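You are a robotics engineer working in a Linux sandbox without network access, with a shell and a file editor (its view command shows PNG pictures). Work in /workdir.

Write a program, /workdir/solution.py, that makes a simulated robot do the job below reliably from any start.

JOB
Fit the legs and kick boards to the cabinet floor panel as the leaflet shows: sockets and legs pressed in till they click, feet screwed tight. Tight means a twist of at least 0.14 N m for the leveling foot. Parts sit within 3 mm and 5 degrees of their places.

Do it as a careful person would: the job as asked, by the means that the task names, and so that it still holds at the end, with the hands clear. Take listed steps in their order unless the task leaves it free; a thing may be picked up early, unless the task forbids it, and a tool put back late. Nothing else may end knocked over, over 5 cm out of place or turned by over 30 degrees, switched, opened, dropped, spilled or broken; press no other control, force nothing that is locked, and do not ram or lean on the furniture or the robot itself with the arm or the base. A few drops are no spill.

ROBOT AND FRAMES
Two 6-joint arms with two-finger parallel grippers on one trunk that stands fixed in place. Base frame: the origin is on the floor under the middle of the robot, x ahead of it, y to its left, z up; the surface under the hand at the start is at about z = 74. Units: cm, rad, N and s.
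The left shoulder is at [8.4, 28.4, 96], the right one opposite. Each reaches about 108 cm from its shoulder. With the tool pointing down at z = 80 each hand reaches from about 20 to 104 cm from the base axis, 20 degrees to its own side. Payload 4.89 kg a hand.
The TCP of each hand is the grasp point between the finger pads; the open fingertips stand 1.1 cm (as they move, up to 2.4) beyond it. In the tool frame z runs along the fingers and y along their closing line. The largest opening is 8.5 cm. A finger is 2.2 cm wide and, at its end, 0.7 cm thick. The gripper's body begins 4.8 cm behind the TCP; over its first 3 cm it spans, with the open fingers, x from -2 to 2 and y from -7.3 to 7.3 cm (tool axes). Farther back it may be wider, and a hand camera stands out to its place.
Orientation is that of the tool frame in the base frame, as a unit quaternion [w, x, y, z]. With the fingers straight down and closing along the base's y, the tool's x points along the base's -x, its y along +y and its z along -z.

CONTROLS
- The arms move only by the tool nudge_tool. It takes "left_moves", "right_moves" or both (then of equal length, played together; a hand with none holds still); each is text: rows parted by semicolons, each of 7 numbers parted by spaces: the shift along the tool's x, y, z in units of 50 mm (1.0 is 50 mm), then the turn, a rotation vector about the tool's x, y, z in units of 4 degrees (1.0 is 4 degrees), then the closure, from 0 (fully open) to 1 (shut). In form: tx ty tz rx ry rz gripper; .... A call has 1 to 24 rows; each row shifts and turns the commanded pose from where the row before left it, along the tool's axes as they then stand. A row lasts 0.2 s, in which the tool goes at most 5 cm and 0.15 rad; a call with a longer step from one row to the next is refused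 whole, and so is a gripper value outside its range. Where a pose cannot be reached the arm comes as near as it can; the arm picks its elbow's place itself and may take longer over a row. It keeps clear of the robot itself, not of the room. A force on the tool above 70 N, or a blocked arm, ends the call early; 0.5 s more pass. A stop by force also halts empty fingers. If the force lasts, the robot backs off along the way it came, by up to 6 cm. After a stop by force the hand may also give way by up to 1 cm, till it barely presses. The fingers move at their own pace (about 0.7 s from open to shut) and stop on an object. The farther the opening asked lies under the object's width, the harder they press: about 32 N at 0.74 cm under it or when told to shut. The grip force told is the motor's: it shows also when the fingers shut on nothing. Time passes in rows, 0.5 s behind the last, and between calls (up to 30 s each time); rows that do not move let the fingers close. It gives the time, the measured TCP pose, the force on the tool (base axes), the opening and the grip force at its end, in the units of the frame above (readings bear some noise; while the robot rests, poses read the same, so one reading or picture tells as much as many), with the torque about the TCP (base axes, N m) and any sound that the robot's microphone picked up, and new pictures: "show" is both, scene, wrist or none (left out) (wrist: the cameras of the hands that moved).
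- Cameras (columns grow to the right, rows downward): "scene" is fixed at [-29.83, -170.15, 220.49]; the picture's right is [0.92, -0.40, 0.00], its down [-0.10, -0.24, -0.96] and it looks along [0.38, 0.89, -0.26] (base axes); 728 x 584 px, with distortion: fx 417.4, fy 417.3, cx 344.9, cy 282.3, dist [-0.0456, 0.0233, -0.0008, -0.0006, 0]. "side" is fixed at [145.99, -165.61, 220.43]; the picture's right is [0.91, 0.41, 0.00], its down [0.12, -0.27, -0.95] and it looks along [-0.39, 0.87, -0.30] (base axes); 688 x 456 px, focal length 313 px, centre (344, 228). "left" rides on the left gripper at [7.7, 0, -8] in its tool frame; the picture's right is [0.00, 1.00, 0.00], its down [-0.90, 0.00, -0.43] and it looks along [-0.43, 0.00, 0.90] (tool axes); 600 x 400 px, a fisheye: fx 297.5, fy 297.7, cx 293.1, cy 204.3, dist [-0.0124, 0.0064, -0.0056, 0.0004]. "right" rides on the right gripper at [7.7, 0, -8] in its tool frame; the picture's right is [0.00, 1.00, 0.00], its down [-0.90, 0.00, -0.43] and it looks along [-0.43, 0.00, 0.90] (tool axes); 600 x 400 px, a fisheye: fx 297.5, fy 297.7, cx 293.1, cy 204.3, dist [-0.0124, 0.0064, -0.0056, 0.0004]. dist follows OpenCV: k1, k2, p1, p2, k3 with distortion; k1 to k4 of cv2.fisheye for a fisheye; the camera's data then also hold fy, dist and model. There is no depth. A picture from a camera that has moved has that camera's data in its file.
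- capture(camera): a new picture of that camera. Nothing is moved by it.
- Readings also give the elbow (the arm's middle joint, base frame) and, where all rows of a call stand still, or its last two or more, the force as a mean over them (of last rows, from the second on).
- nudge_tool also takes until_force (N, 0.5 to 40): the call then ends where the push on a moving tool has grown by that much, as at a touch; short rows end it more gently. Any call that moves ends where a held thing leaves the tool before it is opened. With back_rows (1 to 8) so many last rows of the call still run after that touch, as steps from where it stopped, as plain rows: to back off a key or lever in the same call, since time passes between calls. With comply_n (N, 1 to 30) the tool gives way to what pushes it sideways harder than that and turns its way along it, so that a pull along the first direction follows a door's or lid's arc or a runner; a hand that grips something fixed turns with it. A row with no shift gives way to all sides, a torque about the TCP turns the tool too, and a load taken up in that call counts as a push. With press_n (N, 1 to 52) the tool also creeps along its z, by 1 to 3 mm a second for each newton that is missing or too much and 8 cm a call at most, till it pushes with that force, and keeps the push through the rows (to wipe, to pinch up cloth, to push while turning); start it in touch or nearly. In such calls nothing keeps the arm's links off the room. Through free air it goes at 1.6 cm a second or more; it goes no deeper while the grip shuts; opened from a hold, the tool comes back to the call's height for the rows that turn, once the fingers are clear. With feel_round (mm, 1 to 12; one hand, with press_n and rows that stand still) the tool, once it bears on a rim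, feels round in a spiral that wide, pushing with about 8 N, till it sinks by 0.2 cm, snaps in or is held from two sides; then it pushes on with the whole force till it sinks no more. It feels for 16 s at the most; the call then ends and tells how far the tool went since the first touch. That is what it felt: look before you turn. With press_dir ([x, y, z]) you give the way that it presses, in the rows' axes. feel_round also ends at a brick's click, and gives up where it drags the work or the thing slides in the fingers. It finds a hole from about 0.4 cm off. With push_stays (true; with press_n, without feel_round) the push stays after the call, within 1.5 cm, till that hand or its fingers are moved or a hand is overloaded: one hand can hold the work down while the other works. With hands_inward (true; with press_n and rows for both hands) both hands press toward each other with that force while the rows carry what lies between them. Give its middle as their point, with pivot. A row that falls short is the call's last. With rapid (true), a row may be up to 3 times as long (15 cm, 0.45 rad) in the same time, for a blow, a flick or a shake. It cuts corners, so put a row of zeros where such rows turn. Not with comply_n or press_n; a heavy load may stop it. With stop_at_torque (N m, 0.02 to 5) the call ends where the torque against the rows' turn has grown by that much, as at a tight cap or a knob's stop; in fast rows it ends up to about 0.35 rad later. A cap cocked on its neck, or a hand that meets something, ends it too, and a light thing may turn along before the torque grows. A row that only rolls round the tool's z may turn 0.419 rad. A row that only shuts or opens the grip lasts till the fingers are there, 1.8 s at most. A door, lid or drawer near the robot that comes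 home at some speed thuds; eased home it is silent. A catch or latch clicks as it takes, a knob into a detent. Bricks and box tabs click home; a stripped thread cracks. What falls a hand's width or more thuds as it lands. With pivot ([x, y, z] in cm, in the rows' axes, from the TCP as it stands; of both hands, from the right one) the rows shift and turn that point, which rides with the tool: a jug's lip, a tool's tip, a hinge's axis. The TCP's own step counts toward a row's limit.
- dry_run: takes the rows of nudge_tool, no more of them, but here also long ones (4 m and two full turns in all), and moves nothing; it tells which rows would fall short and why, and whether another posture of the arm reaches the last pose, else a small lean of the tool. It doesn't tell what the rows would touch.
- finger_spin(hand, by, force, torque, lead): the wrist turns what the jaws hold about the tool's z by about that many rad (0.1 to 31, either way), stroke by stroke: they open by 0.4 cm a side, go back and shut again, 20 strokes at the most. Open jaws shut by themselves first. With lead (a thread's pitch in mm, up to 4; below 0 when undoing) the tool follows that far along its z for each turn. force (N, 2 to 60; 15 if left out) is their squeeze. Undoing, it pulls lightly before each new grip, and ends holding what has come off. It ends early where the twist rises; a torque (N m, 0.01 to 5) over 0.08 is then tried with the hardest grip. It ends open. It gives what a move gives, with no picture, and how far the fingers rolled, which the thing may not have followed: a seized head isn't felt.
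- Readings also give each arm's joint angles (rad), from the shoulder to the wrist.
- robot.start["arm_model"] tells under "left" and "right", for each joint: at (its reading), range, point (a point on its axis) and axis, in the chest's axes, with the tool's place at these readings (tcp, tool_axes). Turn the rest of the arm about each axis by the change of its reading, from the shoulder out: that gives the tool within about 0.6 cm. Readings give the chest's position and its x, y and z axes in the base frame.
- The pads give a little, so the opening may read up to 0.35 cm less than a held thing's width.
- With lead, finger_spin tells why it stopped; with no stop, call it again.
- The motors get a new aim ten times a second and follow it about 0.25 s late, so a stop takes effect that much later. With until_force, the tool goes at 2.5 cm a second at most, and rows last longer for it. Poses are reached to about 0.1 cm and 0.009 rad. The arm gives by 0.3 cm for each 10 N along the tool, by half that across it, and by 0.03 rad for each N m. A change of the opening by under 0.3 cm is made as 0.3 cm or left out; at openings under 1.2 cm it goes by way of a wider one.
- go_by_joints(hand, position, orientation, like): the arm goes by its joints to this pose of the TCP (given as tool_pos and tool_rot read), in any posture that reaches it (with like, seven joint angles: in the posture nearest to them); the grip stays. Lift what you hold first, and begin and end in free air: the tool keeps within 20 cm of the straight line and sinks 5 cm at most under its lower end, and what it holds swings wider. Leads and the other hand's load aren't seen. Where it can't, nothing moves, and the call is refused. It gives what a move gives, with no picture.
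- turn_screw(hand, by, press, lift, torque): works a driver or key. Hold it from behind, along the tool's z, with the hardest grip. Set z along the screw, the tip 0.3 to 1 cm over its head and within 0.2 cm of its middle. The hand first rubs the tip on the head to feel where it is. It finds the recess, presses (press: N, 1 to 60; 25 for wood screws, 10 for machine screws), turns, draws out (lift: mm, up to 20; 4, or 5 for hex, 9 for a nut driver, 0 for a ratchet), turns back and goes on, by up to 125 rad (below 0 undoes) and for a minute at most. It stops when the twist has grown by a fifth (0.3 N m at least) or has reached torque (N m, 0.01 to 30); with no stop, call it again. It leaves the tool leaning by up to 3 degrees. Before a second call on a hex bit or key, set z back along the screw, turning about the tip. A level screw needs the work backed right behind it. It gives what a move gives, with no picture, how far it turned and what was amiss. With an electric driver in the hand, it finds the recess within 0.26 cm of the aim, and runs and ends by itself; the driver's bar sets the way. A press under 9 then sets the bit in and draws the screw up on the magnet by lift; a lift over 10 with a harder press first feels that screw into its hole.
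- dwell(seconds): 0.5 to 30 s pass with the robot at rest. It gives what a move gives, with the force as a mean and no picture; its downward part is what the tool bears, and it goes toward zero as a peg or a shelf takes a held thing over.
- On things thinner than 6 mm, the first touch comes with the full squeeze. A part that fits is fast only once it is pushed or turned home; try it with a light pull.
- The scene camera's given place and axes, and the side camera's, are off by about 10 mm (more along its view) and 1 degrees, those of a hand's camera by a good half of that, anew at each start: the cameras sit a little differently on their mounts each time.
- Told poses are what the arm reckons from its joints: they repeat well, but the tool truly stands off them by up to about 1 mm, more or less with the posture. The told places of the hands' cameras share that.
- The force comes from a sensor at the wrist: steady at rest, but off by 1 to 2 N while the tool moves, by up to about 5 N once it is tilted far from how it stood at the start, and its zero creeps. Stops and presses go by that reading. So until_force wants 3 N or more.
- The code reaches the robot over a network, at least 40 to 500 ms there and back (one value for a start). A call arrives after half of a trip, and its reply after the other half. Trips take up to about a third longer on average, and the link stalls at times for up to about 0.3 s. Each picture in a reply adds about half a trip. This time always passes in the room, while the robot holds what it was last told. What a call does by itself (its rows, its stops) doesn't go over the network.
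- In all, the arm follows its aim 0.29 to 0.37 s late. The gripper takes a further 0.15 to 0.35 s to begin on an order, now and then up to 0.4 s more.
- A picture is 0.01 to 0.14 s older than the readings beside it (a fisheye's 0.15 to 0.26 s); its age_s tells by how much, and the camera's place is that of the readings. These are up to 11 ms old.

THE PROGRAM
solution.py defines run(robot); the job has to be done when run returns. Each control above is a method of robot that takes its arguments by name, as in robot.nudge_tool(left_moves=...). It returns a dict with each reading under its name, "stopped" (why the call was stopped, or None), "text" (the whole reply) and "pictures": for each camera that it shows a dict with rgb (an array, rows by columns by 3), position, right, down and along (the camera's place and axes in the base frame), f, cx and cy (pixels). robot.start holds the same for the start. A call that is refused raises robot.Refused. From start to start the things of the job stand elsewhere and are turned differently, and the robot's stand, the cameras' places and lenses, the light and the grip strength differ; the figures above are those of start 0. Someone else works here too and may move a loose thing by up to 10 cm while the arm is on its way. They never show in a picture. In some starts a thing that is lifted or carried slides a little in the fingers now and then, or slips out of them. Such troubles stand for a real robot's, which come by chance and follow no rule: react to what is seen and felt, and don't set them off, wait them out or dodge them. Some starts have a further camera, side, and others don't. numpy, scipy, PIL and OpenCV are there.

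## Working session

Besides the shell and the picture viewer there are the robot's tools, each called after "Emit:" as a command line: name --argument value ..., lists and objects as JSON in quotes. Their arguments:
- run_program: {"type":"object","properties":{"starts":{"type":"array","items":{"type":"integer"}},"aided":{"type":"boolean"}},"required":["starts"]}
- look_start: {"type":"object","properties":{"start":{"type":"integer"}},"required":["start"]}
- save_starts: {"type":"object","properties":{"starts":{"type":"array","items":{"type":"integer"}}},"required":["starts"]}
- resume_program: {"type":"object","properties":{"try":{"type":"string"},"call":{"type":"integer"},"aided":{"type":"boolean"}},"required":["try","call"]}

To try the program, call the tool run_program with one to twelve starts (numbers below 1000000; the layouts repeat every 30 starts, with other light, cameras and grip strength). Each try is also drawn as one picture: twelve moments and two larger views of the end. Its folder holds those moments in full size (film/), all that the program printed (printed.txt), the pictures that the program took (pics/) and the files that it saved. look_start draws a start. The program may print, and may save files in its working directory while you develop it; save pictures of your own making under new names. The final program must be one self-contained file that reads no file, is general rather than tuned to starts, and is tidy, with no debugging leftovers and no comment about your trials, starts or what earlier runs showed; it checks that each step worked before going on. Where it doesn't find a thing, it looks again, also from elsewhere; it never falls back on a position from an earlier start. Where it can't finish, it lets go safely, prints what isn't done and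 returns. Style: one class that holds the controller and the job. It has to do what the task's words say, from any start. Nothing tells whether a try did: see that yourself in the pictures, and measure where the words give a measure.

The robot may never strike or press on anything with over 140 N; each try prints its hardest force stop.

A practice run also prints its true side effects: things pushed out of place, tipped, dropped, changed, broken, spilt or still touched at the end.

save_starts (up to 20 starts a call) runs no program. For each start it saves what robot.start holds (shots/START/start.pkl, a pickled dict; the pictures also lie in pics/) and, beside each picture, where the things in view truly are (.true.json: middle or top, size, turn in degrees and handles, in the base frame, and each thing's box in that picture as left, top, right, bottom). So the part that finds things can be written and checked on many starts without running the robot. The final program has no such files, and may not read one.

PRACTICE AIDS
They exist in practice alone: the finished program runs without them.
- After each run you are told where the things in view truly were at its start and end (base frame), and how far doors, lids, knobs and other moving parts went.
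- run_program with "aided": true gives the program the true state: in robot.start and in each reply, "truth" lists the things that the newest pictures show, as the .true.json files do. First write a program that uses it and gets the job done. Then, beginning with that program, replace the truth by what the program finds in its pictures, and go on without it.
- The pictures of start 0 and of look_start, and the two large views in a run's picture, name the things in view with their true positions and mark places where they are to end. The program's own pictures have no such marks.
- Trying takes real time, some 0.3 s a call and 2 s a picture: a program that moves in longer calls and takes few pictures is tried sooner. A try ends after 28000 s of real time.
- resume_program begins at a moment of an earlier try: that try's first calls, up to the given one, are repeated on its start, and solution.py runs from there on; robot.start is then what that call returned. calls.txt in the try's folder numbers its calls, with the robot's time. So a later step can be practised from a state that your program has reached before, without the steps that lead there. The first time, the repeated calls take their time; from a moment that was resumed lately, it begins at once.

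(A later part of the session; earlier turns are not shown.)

```bash
cd /workdir; cat dev/job/a_geometry.py dev/job/b_solids.py dev/job/c_parts.py
```

```text
"""Fits sockets, legs, kick boards, corner connector and feet to a cabinet floor panel.

The hand cameras are calibrated on the panel's holes. Every part is then found by matching the
edges of a small solid model in several pictures. Grasps and paths are chosen with the arms'
kinematics and the same solids, and each step is checked by sight, sound or feel.
Lengths are in cm, poses are 4 x 4 matrices in the robot's base frame.
"""
from itertools import product
from types import SimpleNamespace as Record

import cv2
import numpy as np
from scipy.optimize import least_squares
from scipy.spatial.transform import Rotation

X, Y, Z = np.eye(3)
SIDE = {"left": 1, "right": -1}


# ---------------------------------------------------------------------------------- poses

def unit(v):
    return v / (np.linalg.norm(v, axis=-1, keepdims=True) + 1e-12)


def frame(position=(0, 0, 0), rotation=np.eye(3)):
    """A pose, or a stack of poses, from positions and rotation matrices."""
    position, rotation = np.asarray(position, float), np.asarray(rotation, float)
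    pose = np.zeros(np.broadcast_shapes(position.shape[:-1], rotation.shape[:-2]) + (4, 4))
    pose[..., :3, :3], pose[..., :3, 3], pose[..., 3, 3] = rotation, position, 1
    return pose


def shift(x, y, z):
    return frame(np.stack(np.broadcast_arrays(x, y, z), -1))


def turn(axis, degrees):
    vectors = np.radians(degrees)[..., None] * np.asarray(axis, float)
    matrices = Rotation.from_rotvec(vectors.reshape(-1, 3)).as_matrix()
    return frame(rotation=matrices.reshape(vectors.shape + (3,)))


def inverse(pose):
    back = np.swapaxes(pose[..., :3, :3], -1, -2)
    return frame(-(back @ pose[..., :3, 3:])[..., 0], back)


def place(pose, points):
    """Points given in a pose's axes, in the outer axes."""
    return points @ np.swapaxes(pose[..., :3, :3], -1, -2) + pose[..., None, :3, 3]


def moved(pose, offset):
    """The pose shifted along the outer axes."""
    return frame(pose[..., :3, 3] + offset, pose[..., :3, :3])


def varied(pose, change):
    """The pose shifted by change[:3] and turned about its origin by change[3:] (outer axes)."""
    spin = Rotation.from_rotvec(change[..., 3:].reshape(-1, 3)).as_matrix()
    spin = spin.reshape(change.shape[:-1] + (3, 3))
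    return frame(pose[..., :3, 3] + change[..., :3], spin @ pose[..., :3, :3])


def difference(start, end):
    """The change that varied() needs to bring start to end."""
    spin = Rotation.from_matrix(end[:3, :3] @ start[:3, :3].T).as_rotvec()
    return np.r_[end[:3, 3] - start[:3, 3], spin]


def apart(a, b):
    """Distance in cm and angle in degrees between two poses."""
    change = difference(a, b)
    return np.linalg.norm(change[:3]), np.degrees(np.linalg.norm(change[3:]))


def between(start, end, step, angle=7.5):
    """Poses along the straight way from start (left out) to end."""
    length, degrees = apart(start, end)
    count = int(max(1, np.ceil(length / step), np.ceil(degrees / angle)))
    return varied(start, np.arange(1, count + 1)[:, None] / count * difference(start, end))


def heading(vector):
    return np.degrees(np.arctan2(vector[..., 1], vector[..., 0]))


def lean(vector):
    """Degrees between a unit vector and straight up."""
    return np.degrees(np.arccos(np.clip(vector[..., 2], -1, 1)))


DOWN = turn(Y, 180.0)


# ----------------------------------------------------------------------------------- arms

PAN_AXIS = np.array([6.0, 42.0, 96.0])
UPPER_ARM, FOREARM, WRIST_ASIDE, WRIST_LINK, HAND_LENGTH = 42.5, 39.2, 13.4, 10.0, 24.2


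def solve_arm(hand, tool):
    """Joint angles (elbow up), whether they are safely reached, and balls that cover the arm."""
    mirror = np.array([1, SIDE[hand], 1])
    x, z = tool[..., :3, 0] * mirror, tool[..., :3, 2] * mirror
    wrist = tool[..., :3, 3] * mirror - PAN_AXIS - HAND_LENGTH * z
    radius = np.maximum(np.hypot(wrist[..., 0], wrist[..., 1]), 20)
    pan = np.arctan2(wrist[..., 1], wrist[..., 0]) + np.arcsin(WRIST_ASIDE / radius)
    out = np.stack([np.cos(pan), np.sin(pan), 0 * pan], -1)
    aside = np.cross(Z, out)
    link = unit(np.cross(z, aside))
    knuckle = wrist - WRIST_LINK * link
    ahead, height = (knuckle * out).sum(-1), knuckle[..., 2]
    bend = (ahead ** 2 + height ** 2 - UPPER_ARM ** 2 - FOREARM ** 2) / (2 * UPPER_ARM * FOREARM)
    elbow = np.arccos(np.clip(bend, -1, 1))
    lift = np.arctan2(ahead, height) - np.arctan2(FOREARM * np.sin(elbow),
                                                  UPPER_ARM + FOREARM * np.cos(elbow))
    pitch = np.pi / 2 - np.arctan2((link * out).sum(-1), link[..., 2])
    pitch = (pitch + np.pi) % (2 * np.pi) - np.pi
    swing = np.arccos(np.clip(-(z * aside).sum(-1), -1, 1))
    roll = np.arctan2((x * np.cross(z, link)).sum(-1), -(x * link).sum(-1))
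    reached = ((elbow > 0.24) & (elbow < 2.45) & (np.abs(swing - np.pi / 2) < 1.15)
               & (np.abs(roll) < 2.93) & (pitch > -1.1) & (pitch < 1.65) & (radius > 30))
    forearm_end = knuckle + 12.7 * aside
    along = np.sin(lift + elbow)[..., None] * out + np.cos(lift + elbow)[..., None] * Z
    balls = np.stack([wrist + 3 * z, wrist - 2 * z, wrist - 5 * link, knuckle, knuckle - 2 * link,
                      knuckle + 6 * aside, forearm_end, forearm_end - 8 * along,
                      forearm_end - 16 * along], -2)
    return Record(angles=np.stack([pan, pitch, swing, roll], -1), elbow=elbow, reached=reached,
                  balls=(balls + PAN_AXIS) * mirror)


def wrist_rotation(hand, angles):
    """The tool's rotation for the pan, pitch, swing and roll that solve_arm gives."""
    pan, pitch, swing, roll = np.degrees(np.moveaxis(angles, -1, 0))
    pose = turn(Z, pan) @ turn(Y, -pitch) @ turn(X, swing - 90) @ turn(Z, roll) @ DOWN
    mirror = np.diag([1.0, SIDE[hand], 1.0])
    return mirror @ pose[..., :3, :3] @ mirror


def fingertip(gap):
    """How far the fingertips stand beyond the TCP at this opening."""
    return 2.4 - 1.3 * (gap / 8.5) ** 2.5


def hand_balls(gap):
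    """Balls (x, y, z, radius in the tool's axes) that cover the hand at this opening."""
    y, tip = gap / 2, fingertip(gap)
    hinge = np.array([np.interp(gap, [0, 4.2, 8.5], values)
                      for values in ([5.6, 6.2, 6.3], [-6.2, -7.4, -8.7])])
    half = [(x, y + 0.35, tip - z, 0.35) for x in (-0.78, 0, 0.78) for z in (0.33, 1, 1.8, 2.6, 3.4)]
    half += [(x, y + 0.95, tip - z, 0.45) for x in (-0.6, 0.6) for z in (1.15, 2.1, 3.1, 4.1)]
    for x in (-0.75, 0.75):
        half += [(x, *(np.array([y + 2.3, tip - 5.0]) * (1 - t) + hinge * t), 0.9)
                 for t in (0, 0.33, 0.66, 1)]
        half += [(x * 1.6, y + 0.8, tip - 5.1, 0.8), (x * 1.6, y / 2 + 1.2, -5.0, 0.8)]
        half += [(x, 1.2, -6.1, 1.35), (x, 2.8, -8.0, 1.4)]
    whole = [(0, 0, z, 3.9) for z in (-11.8, -14.5, -17.5)]
    whole += [(8.1, 0, -9.9, 2.1), (5.3, 0, -11.5, 1.3), (-4.3, 0, -9.3, 1.9), (-4.3, 0, -11, 1.9)]
    return np.array(half + [(x, -y, z, r) for x, y, z, r in half] + whole)


# --------------------------------------------------------------------------------- solids

def box(x, y, z):
    low, high = np.array([x, y, z], float).T
    return Record(pose=frame((low + high) / 2), half=(high - low) / 2, round=False, bore=0)


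def rod(radius, z, bore=0, at=(0, 0)):
    return Record(pose=shift(*at, np.mean(z)), half=np.array([radius, radius, np.ptp(z) / 2]),
                  round=True, bore=bore)


def posed(solids, pose):
    return [Record(**{**vars(solid), "pose": pose @ solid.pose}) for solid in solids]


def local(solid, points):
    return (points - solid.pose[:3, 3]) @ solid.pose[:3, :3]


def clearance(solids, points):
    """Signed distance from each point to the nearest solid."""
    nearest = np.full(points.shape[:-1], 99.0)
    for solid in solids:
        p = local(solid, points)
        over = np.abs(p) - solid.half
        if solid.round:
            radius = np.hypot(p[..., 0], p[..., 1])
            side = np.maximum(radius - solid.half[0], (solid.bore or -99) - radius)
            over = np.stack([side, over[..., 2]], -1)
        distance = np.linalg.norm(np.maximum(over, 0), axis=-1) + np.minimum(over.max(-1), 0)
        nearest = np.minimum(nearest, distance)
    return nearest


def hidden(solids, points, eyes, shrink=0.03):
    """Whether a solid lies between each point and the eye."""
    blocked = np.zeros(np.broadcast_shapes(points.shape, eyes.shape)[:-1], bool)
    for solid in solids:
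        p = local(solid, points)
        ray = local(solid, eyes) - p + 1e-9
        half = solid.half - shrink
        if half.min() <= 0:
            continue
        middle, width = -p / ray, np.abs(half / ray)
        enter, leave = np.maximum((middle - width).max(-1), 0), np.minimum((middle + width).min(-1), 1)
        if solid.round:
            speed = (ray[..., :2] ** 2).sum(-1)
            middle = -(p[..., :2] * ray[..., :2]).sum(-1) / speed
            miss = (p[..., :2] ** 2).sum(-1) - middle ** 2 * speed
            outer, inner = (np.sqrt(np.maximum(radius ** 2 - miss, 0) / speed)
                            for radius in (half[0], solid.bore and solid.bore + shrink))
            enter, leave = np.maximum(enter, middle - outer), np.minimum(leave, middle + outer)
            leave = np.where((enter >= middle - inner) & (leave <= middle + inner), -1, leave)
        blocked |= enter < leave
    return blocked


def edge_samples(solids, step):
    """Points on convex edges and on round walls: place, direction, and the wall's normal."""
    rows = []
    for solid in solids:
        def spread(axis):
            count = int(np.ceil(2 * solid.half[axis] ** 0.6 / step))
            return ((np.arange(count) + 0.5) / count * 2 - 1) * solid.half[axis]

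        found = []
        if solid.round:
            for radius in filter(None, (solid.half[0], solid.bore)):
                for out in turn(Z, np.linspace(0, 360, max(12, int(6.3 * radius / step)), False))[:, :3, 0]:
                    found += [(radius * out + z * Z, np.cross(Z, out), 0 * Z)
                              for z in (-solid.half[2], solid.half[2])]
            for out in turn(Z, np.arange(0, 360, 7.5))[:, :3, 0]:
                found += [(solid.half[0] * out + z * Z, Z, out) for z in spread(2)]
        else:
            for axis, a, b in product(range(3), (-1, 1), (-1, 1)):
                along = np.eye(3)[axis]
                corner = np.roll([0, a, b], axis) * solid.half
                found += [(corner + t * along, along, 0 * Z) for t in spread(axis)]
        found = np.array(found) @ solid.pose[:3, :3].T
        found[:, 0] += solid.pose[:3, 3]
        rows.append(found)
    points, along, normal = np.random.default_rng(0).permutation(np.concatenate(rows)).swapaxes(0, 1)
    first = unit(np.cross(along, [0.31, 0.57, 0.76]))
    angles = np.linspace(0.1, 0.1 + 2 * np.pi, 16, False)[:, None, None]
    ring = points + 0.008 * (np.cos(angles) * first + np.sin(angles) * np.cross(along, first))
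    filled = (clearance(solids, ring) < 0).mean(0)
    keep = filled < np.where(normal.any(-1), 0.6, 0.35)
    return points[keep], along[keep], normal[keep]


def in_sight(shape, eyes):
    """Which of a shape's edge samples show from each eye (given in the shape's axes)."""
    facing = (unit(eyes[:, None] - shape.points) * shape.normal).sum(-1)
    seen = np.abs(facing) < 0.066
    eye, sample = np.nonzero(seen)
    seen[eye, sample] = ~hidden(shape.solids, shape.points[sample], eyes[eye])
    return seen


def thinned(points, cell):
    """Indices of the first point in each cell."""
    return np.sort(np.unique(np.floor(points / cell), axis=0, return_index=True)[1])


# ---------------------------------------------------------------------------------- parts

TABLE = 74.0

# Ranges of log colour relative to the panel's wood: green, red less green, blue less green.
WOOD = ((-0.9, -0.04, -0.35), (0.4, 0.22, 0.08))
BLUE = ((-1.3, -1.2, 0.5), (0.0, -0.35, 1.3))
GREEN = ((-1.9, -0.35, -0.55), (0.3, -0.11, 0.3))
BLACK = ((-5.0, -0.3, -0.2), (-1.75, 0.3, 0.6))
GREY = ((-1.5, -0.1, 0.02), (0.1, 0.08, 0.36))
METAL = ((-1.9, -0.15, -0.25), (0.5, 0.2, 0.45))
PAPER = ((-0.4, -0.14, 0.1), (0.5, 0.02, 0.42))

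CELLS = np.array(list(product(range(-5, 6), repeat=3)), float)


def make_shape(name, solids, paint, spots, rests, step=0.3, marks=(), **more):
    """A solid model with its edges, its colour at some inner spots, and the ways it can rest.

    A rest is a turn, with which it lies on its lowest point, or a pose above the ground.
    """
    shape = Record(name=name, solids=solids, paints=[(paint, np.array(spots, float)), *marks], **more)
    shape.points, shape.along, shape.normal = edge_samples(solids, step)
    shape.size = np.linalg.norm(shape.points, axis=1).max()
    shape.round = all(solid.round for solid in solids)
    shape.rests = [rest if rest[2, 3] else moved(rest, -place(rest, shape.points)[:, 2].min() * Z)
                   for rest in rests]
    shell = np.flatnonzero(np.abs(np.linalg.norm(CELLS, axis=1) - 5) < 0.9)
    shape.sights = np.zeros((len(CELLS), 64), int)
    for cell, seen in zip(shell, in_sight(shape, 30 * unit(CELLS[shell]))):
        apparent = np.cross(shape.points[seen], unit(CELLS[cell]))
        shape.sights[cell] = np.resize(np.flatnonzero(seen)[thinned(apparent, 0.5)], 64)
    return shape


def tipped(*degrees):
    return [turn(Y, float(angle)) for angle in degrees]


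def board_shape(name, length, ring_places, ring_heights, tipping):
    solids = [box((-length / 2, length / 2), (-0.6, 0.6), (-4.08, 4.08))]
    for x in ring_places:
        solids += [rod(2.05, ring_heights, 1.66, (x, 3.8)), box((x - 1.1, x + 1.1), (0.6, 2), ring_heights)]
    rings = np.array([(x, 3.8, ring_heights[0]) for x in ring_places])
    return make_shape(name, solids, GREEN, [(x, 0, z) for x in (0, -10, 10) for z in (0, 3)],
                      [turn(X, angle) for angle in (0.0, tipping, 90.0)], rings=rings)


HOLES = np.array([(-8.5, -9.5, 0.9), (-8.5, 9.5, 0.9), (8.5, -9.5, 0.9), (8.5, 9.5, 0.9)])
PANEL = make_shape(
    "panel", [box((-14, 14), (-15, 15), (-0.9, 0.9)), box((-9.67, -7.33), (-4.97, 4.97), (0.9, 0.92))]
    + [rod(0.7, (0.9, 0.92), at=hole[:2]) for hole in HOLES],
    WOOD, [(x, y, 0.9) for x in (0, -12, 12) for y in (-6, 13, -13)], tipped(0), 0.25,
    marks=[(BLUE, np.array([(-8.5, y, 0.9) for y in (-3.8, 0, 3.8)]))])
TRAY = make_shape("tray", [box((-14.5, 14.5), (-12.5, 12.5), (-1.2, 1.2))], WOOD,
                  [(x, y, 1.2) for x in (5, -5, 13.5, -13.5) for y in (4.2, -4.2)], tipped(0), 0.3)
RACK = make_shape(
    "rack", [box((-15.5, 15.5), (-13, 13), (-0.6, 0.6))]
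    + [box((x - 1.2, x + 1.2), (y - 0.4, y + 0.4), (0.6, 3.1))
       for x in (-3.5, 3.5) for y in (-1.1, -3.3, -9.9, -12.1)],
    WOOD, [(x, y, 0.6) for x in (0, -14, 14) for y in (3, 11.5, -7)], tipped(0), 0.3)
LEAFLET = make_shape("leaflet", [box((-12, 30), (-21, 21), (-0.2, 0))], PAPER,
                     [(x, y, 0) for x in (0, -10.5, 8) for y in (5, -19, 19)], tipped(-62), 0.3)
SOCKET = make_shape(
    "socket", [rod(2.7, (-0.7, -0.4)), rod(2.05, (-0.4, 1.78), 1.65), rod(0.62, (-1.9, -0.7))],
    BLACK, [(0, 0, 0.3), (1.3, 0, 0.3), (-1.3, 0, 0.3), (0, 1.3, 0.3), (0, -1.3, 0.3)],
    [shift(0, 0, 0.7), *tipped(31, 106, 180)], 0.25)
LEG = make_shape("leg", [rod(1.58, (-4.22, 2)), rod(1.58, (2, 4.22), 0.9)],
                 GREY, [(0, 0, 0), (0, 0, 2), (0, 0, -2.5)], tipped(0, 90, 180))
FOOT = make_shape(
    "foot", [rod(2.41, (0.4, 1.65)), rod(2.25, (1.65, 1.85)), rod(0.75, (-1.9, 0.4))],
    BLACK, [(0, 0, 1), (1.5, 0, 1), (-1.5, 0, 1), (0, 1.5, 1), (0, -1.5, 1)],
    [shift(0, 0, 0.1), *tipped(0, 54, 90, 180)], 0.25)
FRONT_BOARD = board_shape("front board", 26.85, (-8.165, 10.835), (-1.15, -0.23), -30.0)
SIDE_BOARD = board_shape("side board", 24.85, (-9.86, 7.14), (0.76, 1.65), -43.0)
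CONNECTOR = make_shape(
    "connector", [box((-0.95, 0.95), (-0.95, 0.95), (-4.08, 4.08))]
    + [box(*sides[::order], (-4.08, 4.08)) for order in (1, -1)
       for sides in (((0.95, 2.15), (0.66, 0.95)), ((0.95, 2.15), (-0.95, -0.66)))],
    METAL, [(0, 0, 0), (0, 0, 2.8), (0, 0, -2.8)],
    tipped(0) + [turn(Y, tilt) @ turn(Z, roll) for tilt, roll in
                 [(90.0, 0.0), (90.0, 180.0), (90.0, -45.0), *product([52.0], [0.0, 90.0, 180.0, 270.0])]])
```

```bash
cd /workdir; cat dev/job/d_vision.py dev/job/e_search.py
```

```text
# ------------------------------------------------------------------------------- pictures

BINS = 8
LEVEL, CANNY = 40, 22


def project(view, points):
    """Pixels of points in a fisheye view."""
    q = ((points - view.camera[:3, 3]) @ view.camera[:3, :3]).astype(np.float32)
    radius = np.sqrt(q[..., 0] ** 2 + q[..., 1] ** 2) + 1e-6
    angle = np.minimum(np.arctan2(radius, q[..., 2]), 1.5)
    square, k = angle * angle, view.lens
    scale = angle * (1 + square * (k[0] + square * (k[1] + square * (k[2] + square * k[3])))) / radius
    return q[..., :2] * scale[..., None] * view.focal + view.centre


def pixel_index(view, pixels):
    """Flat indices of pixels; those outside land on the picture's border."""
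    rows, columns = view.usable.shape
    return (np.clip(pixels[..., 1] + 0.5, 0, rows - 1).astype(np.int32) * columns
            + np.clip(pixels[..., 0] + 0.5, 0, columns - 1).astype(np.int32))


def make_view(picture, tool, gap, correction, wood):
    """A hand camera's picture with its usable area and the distances to edges, by direction."""
    axes = np.column_stack([picture[name] for name in ("right", "down", "along")])
    told = frame(picture["position"], Rotation.from_matrix(axes).as_matrix())
    view = Record(told=told, camera=told @ correction, tool=tool,
                  lens=np.float32(picture["dist"]), focal=np.float32([picture["f"], picture["fy"]]),
                  centre=np.float32([picture["cx"], picture["cy"]]),
                  image=cv2.GaussianBlur(np.float32(picture["rgb"]), (0, 0), 0.7))
    rows, columns = view.image.shape[:2]
    usable = np.zeros((rows, columns), np.uint8)
    cv2.circle(usable, (int(picture["cx"]), int(picture["cy"])), int(1.06 * picture["f"]), 1, -1)
    balls = hand_balls(gap)
    centres = place(tool, balls[:, :3])
    ranges = np.linalg.norm(centres - view.camera[:3, 3], axis=1)
    for pixel, radius, distance in zip(project(view, centres), balls[:, 3], ranges):
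        if radius < 1.5 < distance / 3:
            cv2.circle(usable, tuple(map(int, pixel)), int((radius + 0.2) * picture["f"] / distance), 0, -1)
    usable[:3], usable[-3:], usable[:, :3], usable[:, -3:] = 0, 0, 0, 0
    view.usable = usable > 0
    tone = np.log((view.image + 4) / np.float32(wood + 4)).reshape(-1, 3)
    view.tone = np.c_[tone[:, 1], tone[:, 0] - tone[:, 1], tone[:, 2] - tone[:, 1]]
    view.level = cv2.GaussianBlur(view.image.max(2), (0, 0), 3) + LEVEL
    smooth = cv2.GaussianBlur(view.image, (0, 0), 0.8)
    dx, dy = (cv2.Sobel(smooth, -1, *order) / view.level[..., None] * 125 for order in ((1, 0), (0, 1)))
    strongest = (dx * dx + dy * dy).argmax(2)[..., None]
    dx, dy = (np.take_along_axis(d, strongest, 2)[..., 0] for d in (dx, dy))
    edges = cv2.Canny(dx.astype(np.int16), dy.astype(np.int16), CANNY, 2 * CANNY, L2gradient=True) > 0
    direction = np.arctan2(dx, -dy) / np.pi * BINS
    view.edges = np.stack([
        cv2.distanceTransform(np.uint8(~(edges & (np.abs((direction - i + BINS / 2) % BINS - BINS / 2) < 0.9))),
                              cv2.DIST_L2, 3) for i in range(BINS)]).reshape(BINS, -1)
    return view


def edge_distance(view, points, along):
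    """Pixels from each model point to the nearest edge that runs the same way; and if it shows."""
    pixels = project(view, points)
    step = project(view, points + 0.1 * along) - pixels
    direction = np.rint(np.arctan2(step[..., 1], step[..., 0]) * (BINS / np.pi)).astype(np.int32) % BINS
    index = pixel_index(view, pixels)
    return view.edges[direction, index], view.usable.flat[index]


def outline(view, shape, pose, others=()):
    """Edge samples of a posed shape that a view shows, their directions, and the share in view."""
    eye = view.camera[:3, 3]
    seen = in_sight(shape, place(inverse(pose), eye[None]))[0]
    points, along = place(pose, shape.points[seen]), shape.along[seen] @ pose[:3, :3].T
    pixels = project(view, points)
    apart_enough = thinned(pixels, max(3, 110 / np.linalg.norm(pose[:3, 3] - eye)))
    points, along, pixels = points[apart_enough], along[apart_enough], pixels[apart_enough]
    keep = view.usable.flat[pixel_index(view, pixels)] & (np.abs((unit(points - eye) * along).sum(-1)) < 0.97)
    keep[keep] = ~hidden(others, points[keep], eye, shrink=0.1)
    return points[keep], along[keep], keep.mean() if keep.any() else 0


def match_edges(view, points, along, reach):
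    """For each model point, the edge found across it within reach: pixel, normal and weight."""
    pixels = project(view, points)
    tangent = unit(project(view, points + 0.1 * along) - pixels)
    normal = tangent[:, ::-1] * np.float32([-1, 1])
    offsets = np.arange(-2 * reach - 2, 2 * reach + 2.1, 0.5, dtype=np.float32)
    lines = pixels[:, None] + offsets[:, None] * normal[:, None]
    profile = sum(cv2.remap(view.image, np.float32(lines + side * tangent[:, None]), None, cv2.INTER_LINEAR)
                  for side in (-1.2, 0, 1.2)) / 3
    slope = np.linalg.norm(profile[:, 4:] - profile[:, :-4], axis=2)
    slope /= view.level.flat[pixel_index(view, pixels)][:, None]
    before, here, after = slope[:, :-2], slope[:, 1:-1], slope[:, 2:]
    offsets = offsets[3:-3]
    merit = (here >= before) * (here > after) * np.minimum(here, 0.5) * np.exp(-0.5 * (offsets / reach) ** 2)
    best = np.arange(len(points)), merit.argmax(1)
    between_samples = 0.25 * (before - after)[best] / ((before + after - 2 * here)[best] - 1e-6)
    found = pixels + (offsets[best[1]] + np.clip(between_samples, -0.25, 0.25))[:, None] * normal
    weight = np.clip((here[best] - 0.05) / 0.15, 0, 1) * (merit[best] > 0)
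    return found, normal, weight * view.usable.flat[pixel_index(view, found)]


def refine(shape, pose, views, spread, others=(), reaches=(4, 3, 2, 1.5, 1.2, 1.2), axes=np.eye(3)):
    """Least-squares fit of a pose to the edges in views.

    spread gives how far the pose may be off along and about the three axes (cm, degrees).
    """
    start, basis = pose, np.kron(np.eye(2), axes)
    prior = basis @ np.diag(np.r_[spread[:3], np.radians(spread[3:])] ** -2.0) @ basis.T
    for reach in reaches:
        system, target = prior.copy(), prior @ difference(pose, start)
        for view in views:
            points, along, _ = outline(view, shape, pose, others)
            if len(points) < 6:
                continue
            found, normal, weight = match_edges(view, points, along, reach)
            pixels = project(view, points)
            miss = ((found - pixels) * normal).sum(1)
            slopes = np.stack([((project(view, points + 0.02 * axis) - pixels) * normal).sum(1) / 0.02
                               for axis in np.eye(3)], 1)
            jacobian = np.c_[slopes, np.cross(points - pose[:3, 3], slopes)]
            weight = weight / (1 + (miss / (0.6 * reach)) ** 2) ** 2 * min(1, 60 / len(points))
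            system += jacobian.T * weight @ jacobian
            target += jacobian.T @ (weight * miss)
        pose = varied(pose, np.linalg.solve(system, target))
    return pose


# --------------------------------------------------------------------------------- search

def view_weight(view, shape, centres, others):
    """How much a view counts for things at these places: less from afar, little if covered."""
    eye = view.camera[:3, 3]
    distance = np.linalg.norm(centres - eye, axis=-1)
    weight = np.clip(1.6 - distance / (35 + shape.size), 0, 1)
    if shape.size < 6:
        weight = weight * (distance < 50) * ~hidden(others, centres + Z * 0.5, eye, shrink=0.1)
    return weight, distance


def colour_fit(shape, poses, views, weights, spots=None):
    """How well each pose's colours agree with the views, from 0 to 1."""
    fit = 1
    for (low, high), points in shape.paints[:spots]:
        points, total, count = place(poses, points[:spots]), 0, 0.15
        for view, (weight, _) in zip(views, weights):
            index = pixel_index(view, project(view, points))
            tone = view.tone[index]
            excess = (tone - np.clip(tone, np.float32(low), np.float32(high))) / np.float32([0.3, 0.04, 0.1])
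            usable = view.usable.flat[index]
            total = total + weight * (usable * np.exp(-(excess ** 2).sum(-1))).mean(-1)
            count = count + weight * usable.mean(-1)
        fit = fit * total / count
    return fit


def edge_fit(shape, poses, views, weights, count, slack):
    """The share of each pose's outline that lies within about slack (cm) of an edge."""
    total, seen = np.zeros(len(poses)), np.full(len(poses), 0.3)
    for view, (weight, distance) in zip(views, weights):
        for chunk in np.array_split(np.flatnonzero(weight), 1 + len(poses) * count // 60000):
            some = poses[chunk]
            eyes = ((view.camera[:3, 3] - some[:, :3, 3])[:, None] @ some[:, :3, :3])[:, 0]
            samples = shape.sights[(np.rint(5 * unit(eyes)).astype(int) + 5) @ (121, 11, 1), :count]
            miss, usable = edge_distance(view, place(some, shape.points[samples]),
                                         shape.along[samples] @ some[:, :3, :3].swapaxes(1, 2))
            tolerance = np.maximum(1.5, slack * view.focal[0] / distance[chunk])[:, None]
            total[chunk] += weight[chunk] * (usable / (1 + (miss / tolerance) ** 2) ** 2).mean(1)
            seen[chunk] += weight[chunk] * usable.mean(1)
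    return total / seen


def agreement(shape, pose, views, others=()):
    """How well a pose agrees with the views in outline and colour, from 0 to 1."""
    weights = [view_weight(view, shape, pose[None, :3, 3], others) for view in views]
    total, seen = 0, 0.2
    for view, (weight, _) in zip(views, weights):
        points, along, share = outline(view, shape, pose, others)
        if len(points) > 5:
            share *= weight[0]
            total += share * (1 / (1 + (edge_distance(view, points, along)[0] / 2) ** 2) ** 2).mean()
            seen += share
    return total / seen * min(1, 0.3 + colour_fit(shape, pose[None], views, weights)[0])


def ground(fixtures, points):
    """The height of the table, or of the flat thing on it, under each point."""
    height = np.full(points.shape[:-1], TABLE)
    for thing in fixtures:
        slab = posed(thing.shape.solids[:1], thing.pose)[0]
        inside = (np.abs(local(slab, points)) < slab.half)[..., :2].all(-1)
        height[inside] = TABLE + 2 * slab.half[2]
    return height


def unspun(shape, pose):
    """A round thing's pose, turned about its own axis till its y axis is level."""
    if not shape.round:
        return pose
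    return frame(pose[:3, 3]) @ turn(Z, heading(pose[:3, 2])) @ turn(Y, lean(pose[:3, 2]))


def settle(shape, pose, views, fixtures, others):
    """Fits a pose to the views; where it is nearly at rest on the ground, fits it so."""
    pose = unspun(shape, refine(shape, pose, views, [0.5, 0.5, 0.4, 6, 6, 8], others, (3, 2, 1.5, 1.5)))
    floor = ground(fixtures, pose[None, :3, 3])[0]
    for rest in shape.rests:
        level = np.cross(pose[:3, :3] @ rest[2, :3], Z)
        rise = floor + rest[2, 3] - pose[2, 3]
        if pose[2, :3] @ rest[2, :3] > 0.95 and abs(rise) < 0.7:
            resting = refine(shape, varied(pose, np.r_[0, 0, rise, level]), views,
                             [0.5, 0.5, 0.04, 0.2, 0.2, 8], others, (2, 1.5, 1.2))
            if agreement(shape, resting, views, others) > 0.94 * agreement(shape, pose, views, others):
                return unspun(shape, resting)
    return pose


def best_spread(poses, scores, count, cell, each):
    """The best poses, with no more than so many in any cell of the table."""
    order = np.argsort(-scores)[:40 * count]
    taken, chosen = {}, []
    for index, key in zip(order, map(tuple, np.floor(poses[order, :2, 3] / cell))):
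        taken[key] = taken.get(key, 0) + 1
        if taken[key] <= each and scores[index] > 0:
            chosen.append(index)
    return poses[chosen[:count]]


def search(shape, views, area, fixtures=(), others=(), wanted=1):
    """Likely poses of a shape within an area (low and high corner), best first, with scores."""
    def rate(poses, count, slack):
        weights = [view_weight(view, shape, poses[:, :3, 3], others) for view in views]
        sunk = -clearance(others, place(poses, shape.points[:24])).min(1)
        return (edge_fit(shape, poses, views, weights, count, slack) * np.clip(1.3 + slack - sunk, 0, 1)
                * np.minimum(1, 0.3 + colour_fit(shape, poses, views, weights)))

    step = np.clip(shape.size / 5, 0.7, 1.4)
    places = np.mgrid[area[0][0]:area[1][0]:step, area[0][1]:area[1][1]:step, 0:1].reshape(3, -1).T
    places[:, 2] = ground(fixtures, places)
    pool = []
    for rest in shape.rests:
        upright = shape.round and abs(rest[2, 2]) > 0.99
        turned = turn(Z, np.linspace(0, 360, 1 if upright else int(5 * shape.size / step), False)) @ rest
        centres = places + rest[2, 3] * Z
        weights = [view_weight(view, shape, centres, others) for view in views]
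        likely = ((colour_fit(shape, frame(centres, rest[:3, :3]), views, weights, 1) > 0.3)
                  & (clearance(others, centres + 0.7 * Z) > 0.3))
        poses = moved(turned[None], places[likely, None]).reshape(-1, 4, 4)
        weights = [[np.repeat(value[likely], len(turned)) for value in pair] for pair in weights]
        scores = edge_fit(shape, poses, views, weights, 14, 0.9 * step)
        if shape.size > 6:
            scores *= colour_fit(shape, poses, views, weights)
        poses = poses[np.argsort(-scores)[:2500]]
        pool.append(best_spread(poses, rate(poses, 48, 0.7 * step), 25 + 10 * wanted, 3, 5))
    poses, random = np.concatenate(pool), np.random.default_rng(0)
    free = 1 if fixtures else 0
    for scale in (0.5, 0.35, 0.25, 0.15, 0.1):
        changes = (random.normal(size=(len(poses), 20, 6)) * scale * step
                   * [1, 1, 0.7 * free, free / shape.size, free / shape.size, 1.3 / shape.size])
        changes[:, 0] = 0
        tried = varied(poses[:, None], changes)
        scores = rate(tried.reshape(-1, 4, 4), 48, 1.2 * scale * step).reshape(-1, 20)
        poses = best_spread(tried[np.arange(len(poses)), scores.argmax(1)], scores.max(1),
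                            max(6 + 5 * wanted, int(0.6 * len(poses))), 3, 8)
    found = []
    for pose in best_spread(poses, rate(poses, 64, 0.1), 3 + 4 * wanted, 3, 3):
        pose = settle(shape, pose, views, fixtures, others)
        found.append(Record(shape=shape, pose=pose, score=agreement(shape, pose, views, others)))
    return sorted(found, key=lambda thing: -thing.score)


def solids_of(things):
    return [solid for thing in things for solid in posed(thing.shape.solids, thing.pose)]


def distinct(found, counts, least):
    """The best finds that do not stand in each other, up to so many of each shape."""
    kept = []
    for thing in sorted(found, key=lambda thing: -thing.score):
        room = clearance(solids_of(kept), place(thing.pose, thing.shape.points[:200]))
        if (thing.score > least and (room < 0.05).mean() < 0.15
                and sum(other.shape is thing.shape for other in kept) < counts[thing.shape.name]):
            kept.append(thing)
    return kept


def bore_evidence(leg, views, others):
    """Above zero if the views show the dark bore at the pose's top end, below if at its bottom."""
    rim = 1.25 * turn(Z, np.arange(0, 360, 45.0))[:, :3, 0]
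    evidence = 0
    for view, end in product(views, (1, -1)):
        points = place(leg.pose, np.r_[0.2 * rim, rim] + end * 4.25 * Z)
        eye, index = view.camera[:3, 3], pixel_index(view, project(view, points))
        facing = end * unit(eye - points[0]) @ leg.pose[:3, 2]
        if facing > 0.3 and view.usable.flat[index].all() and hidden(others, points, eye, 0.1).sum() < 3:
            shade = np.median(view.tone[index[8:], 0]) - np.median(view.tone[index[:8], 0])
            sharpness = facing * 25 / np.linalg.norm(eye - points[0])
            evidence += end * sharpness ** 2 * np.clip((shade - 0.3) / 0.3, -1, 1)
    return evidence
```

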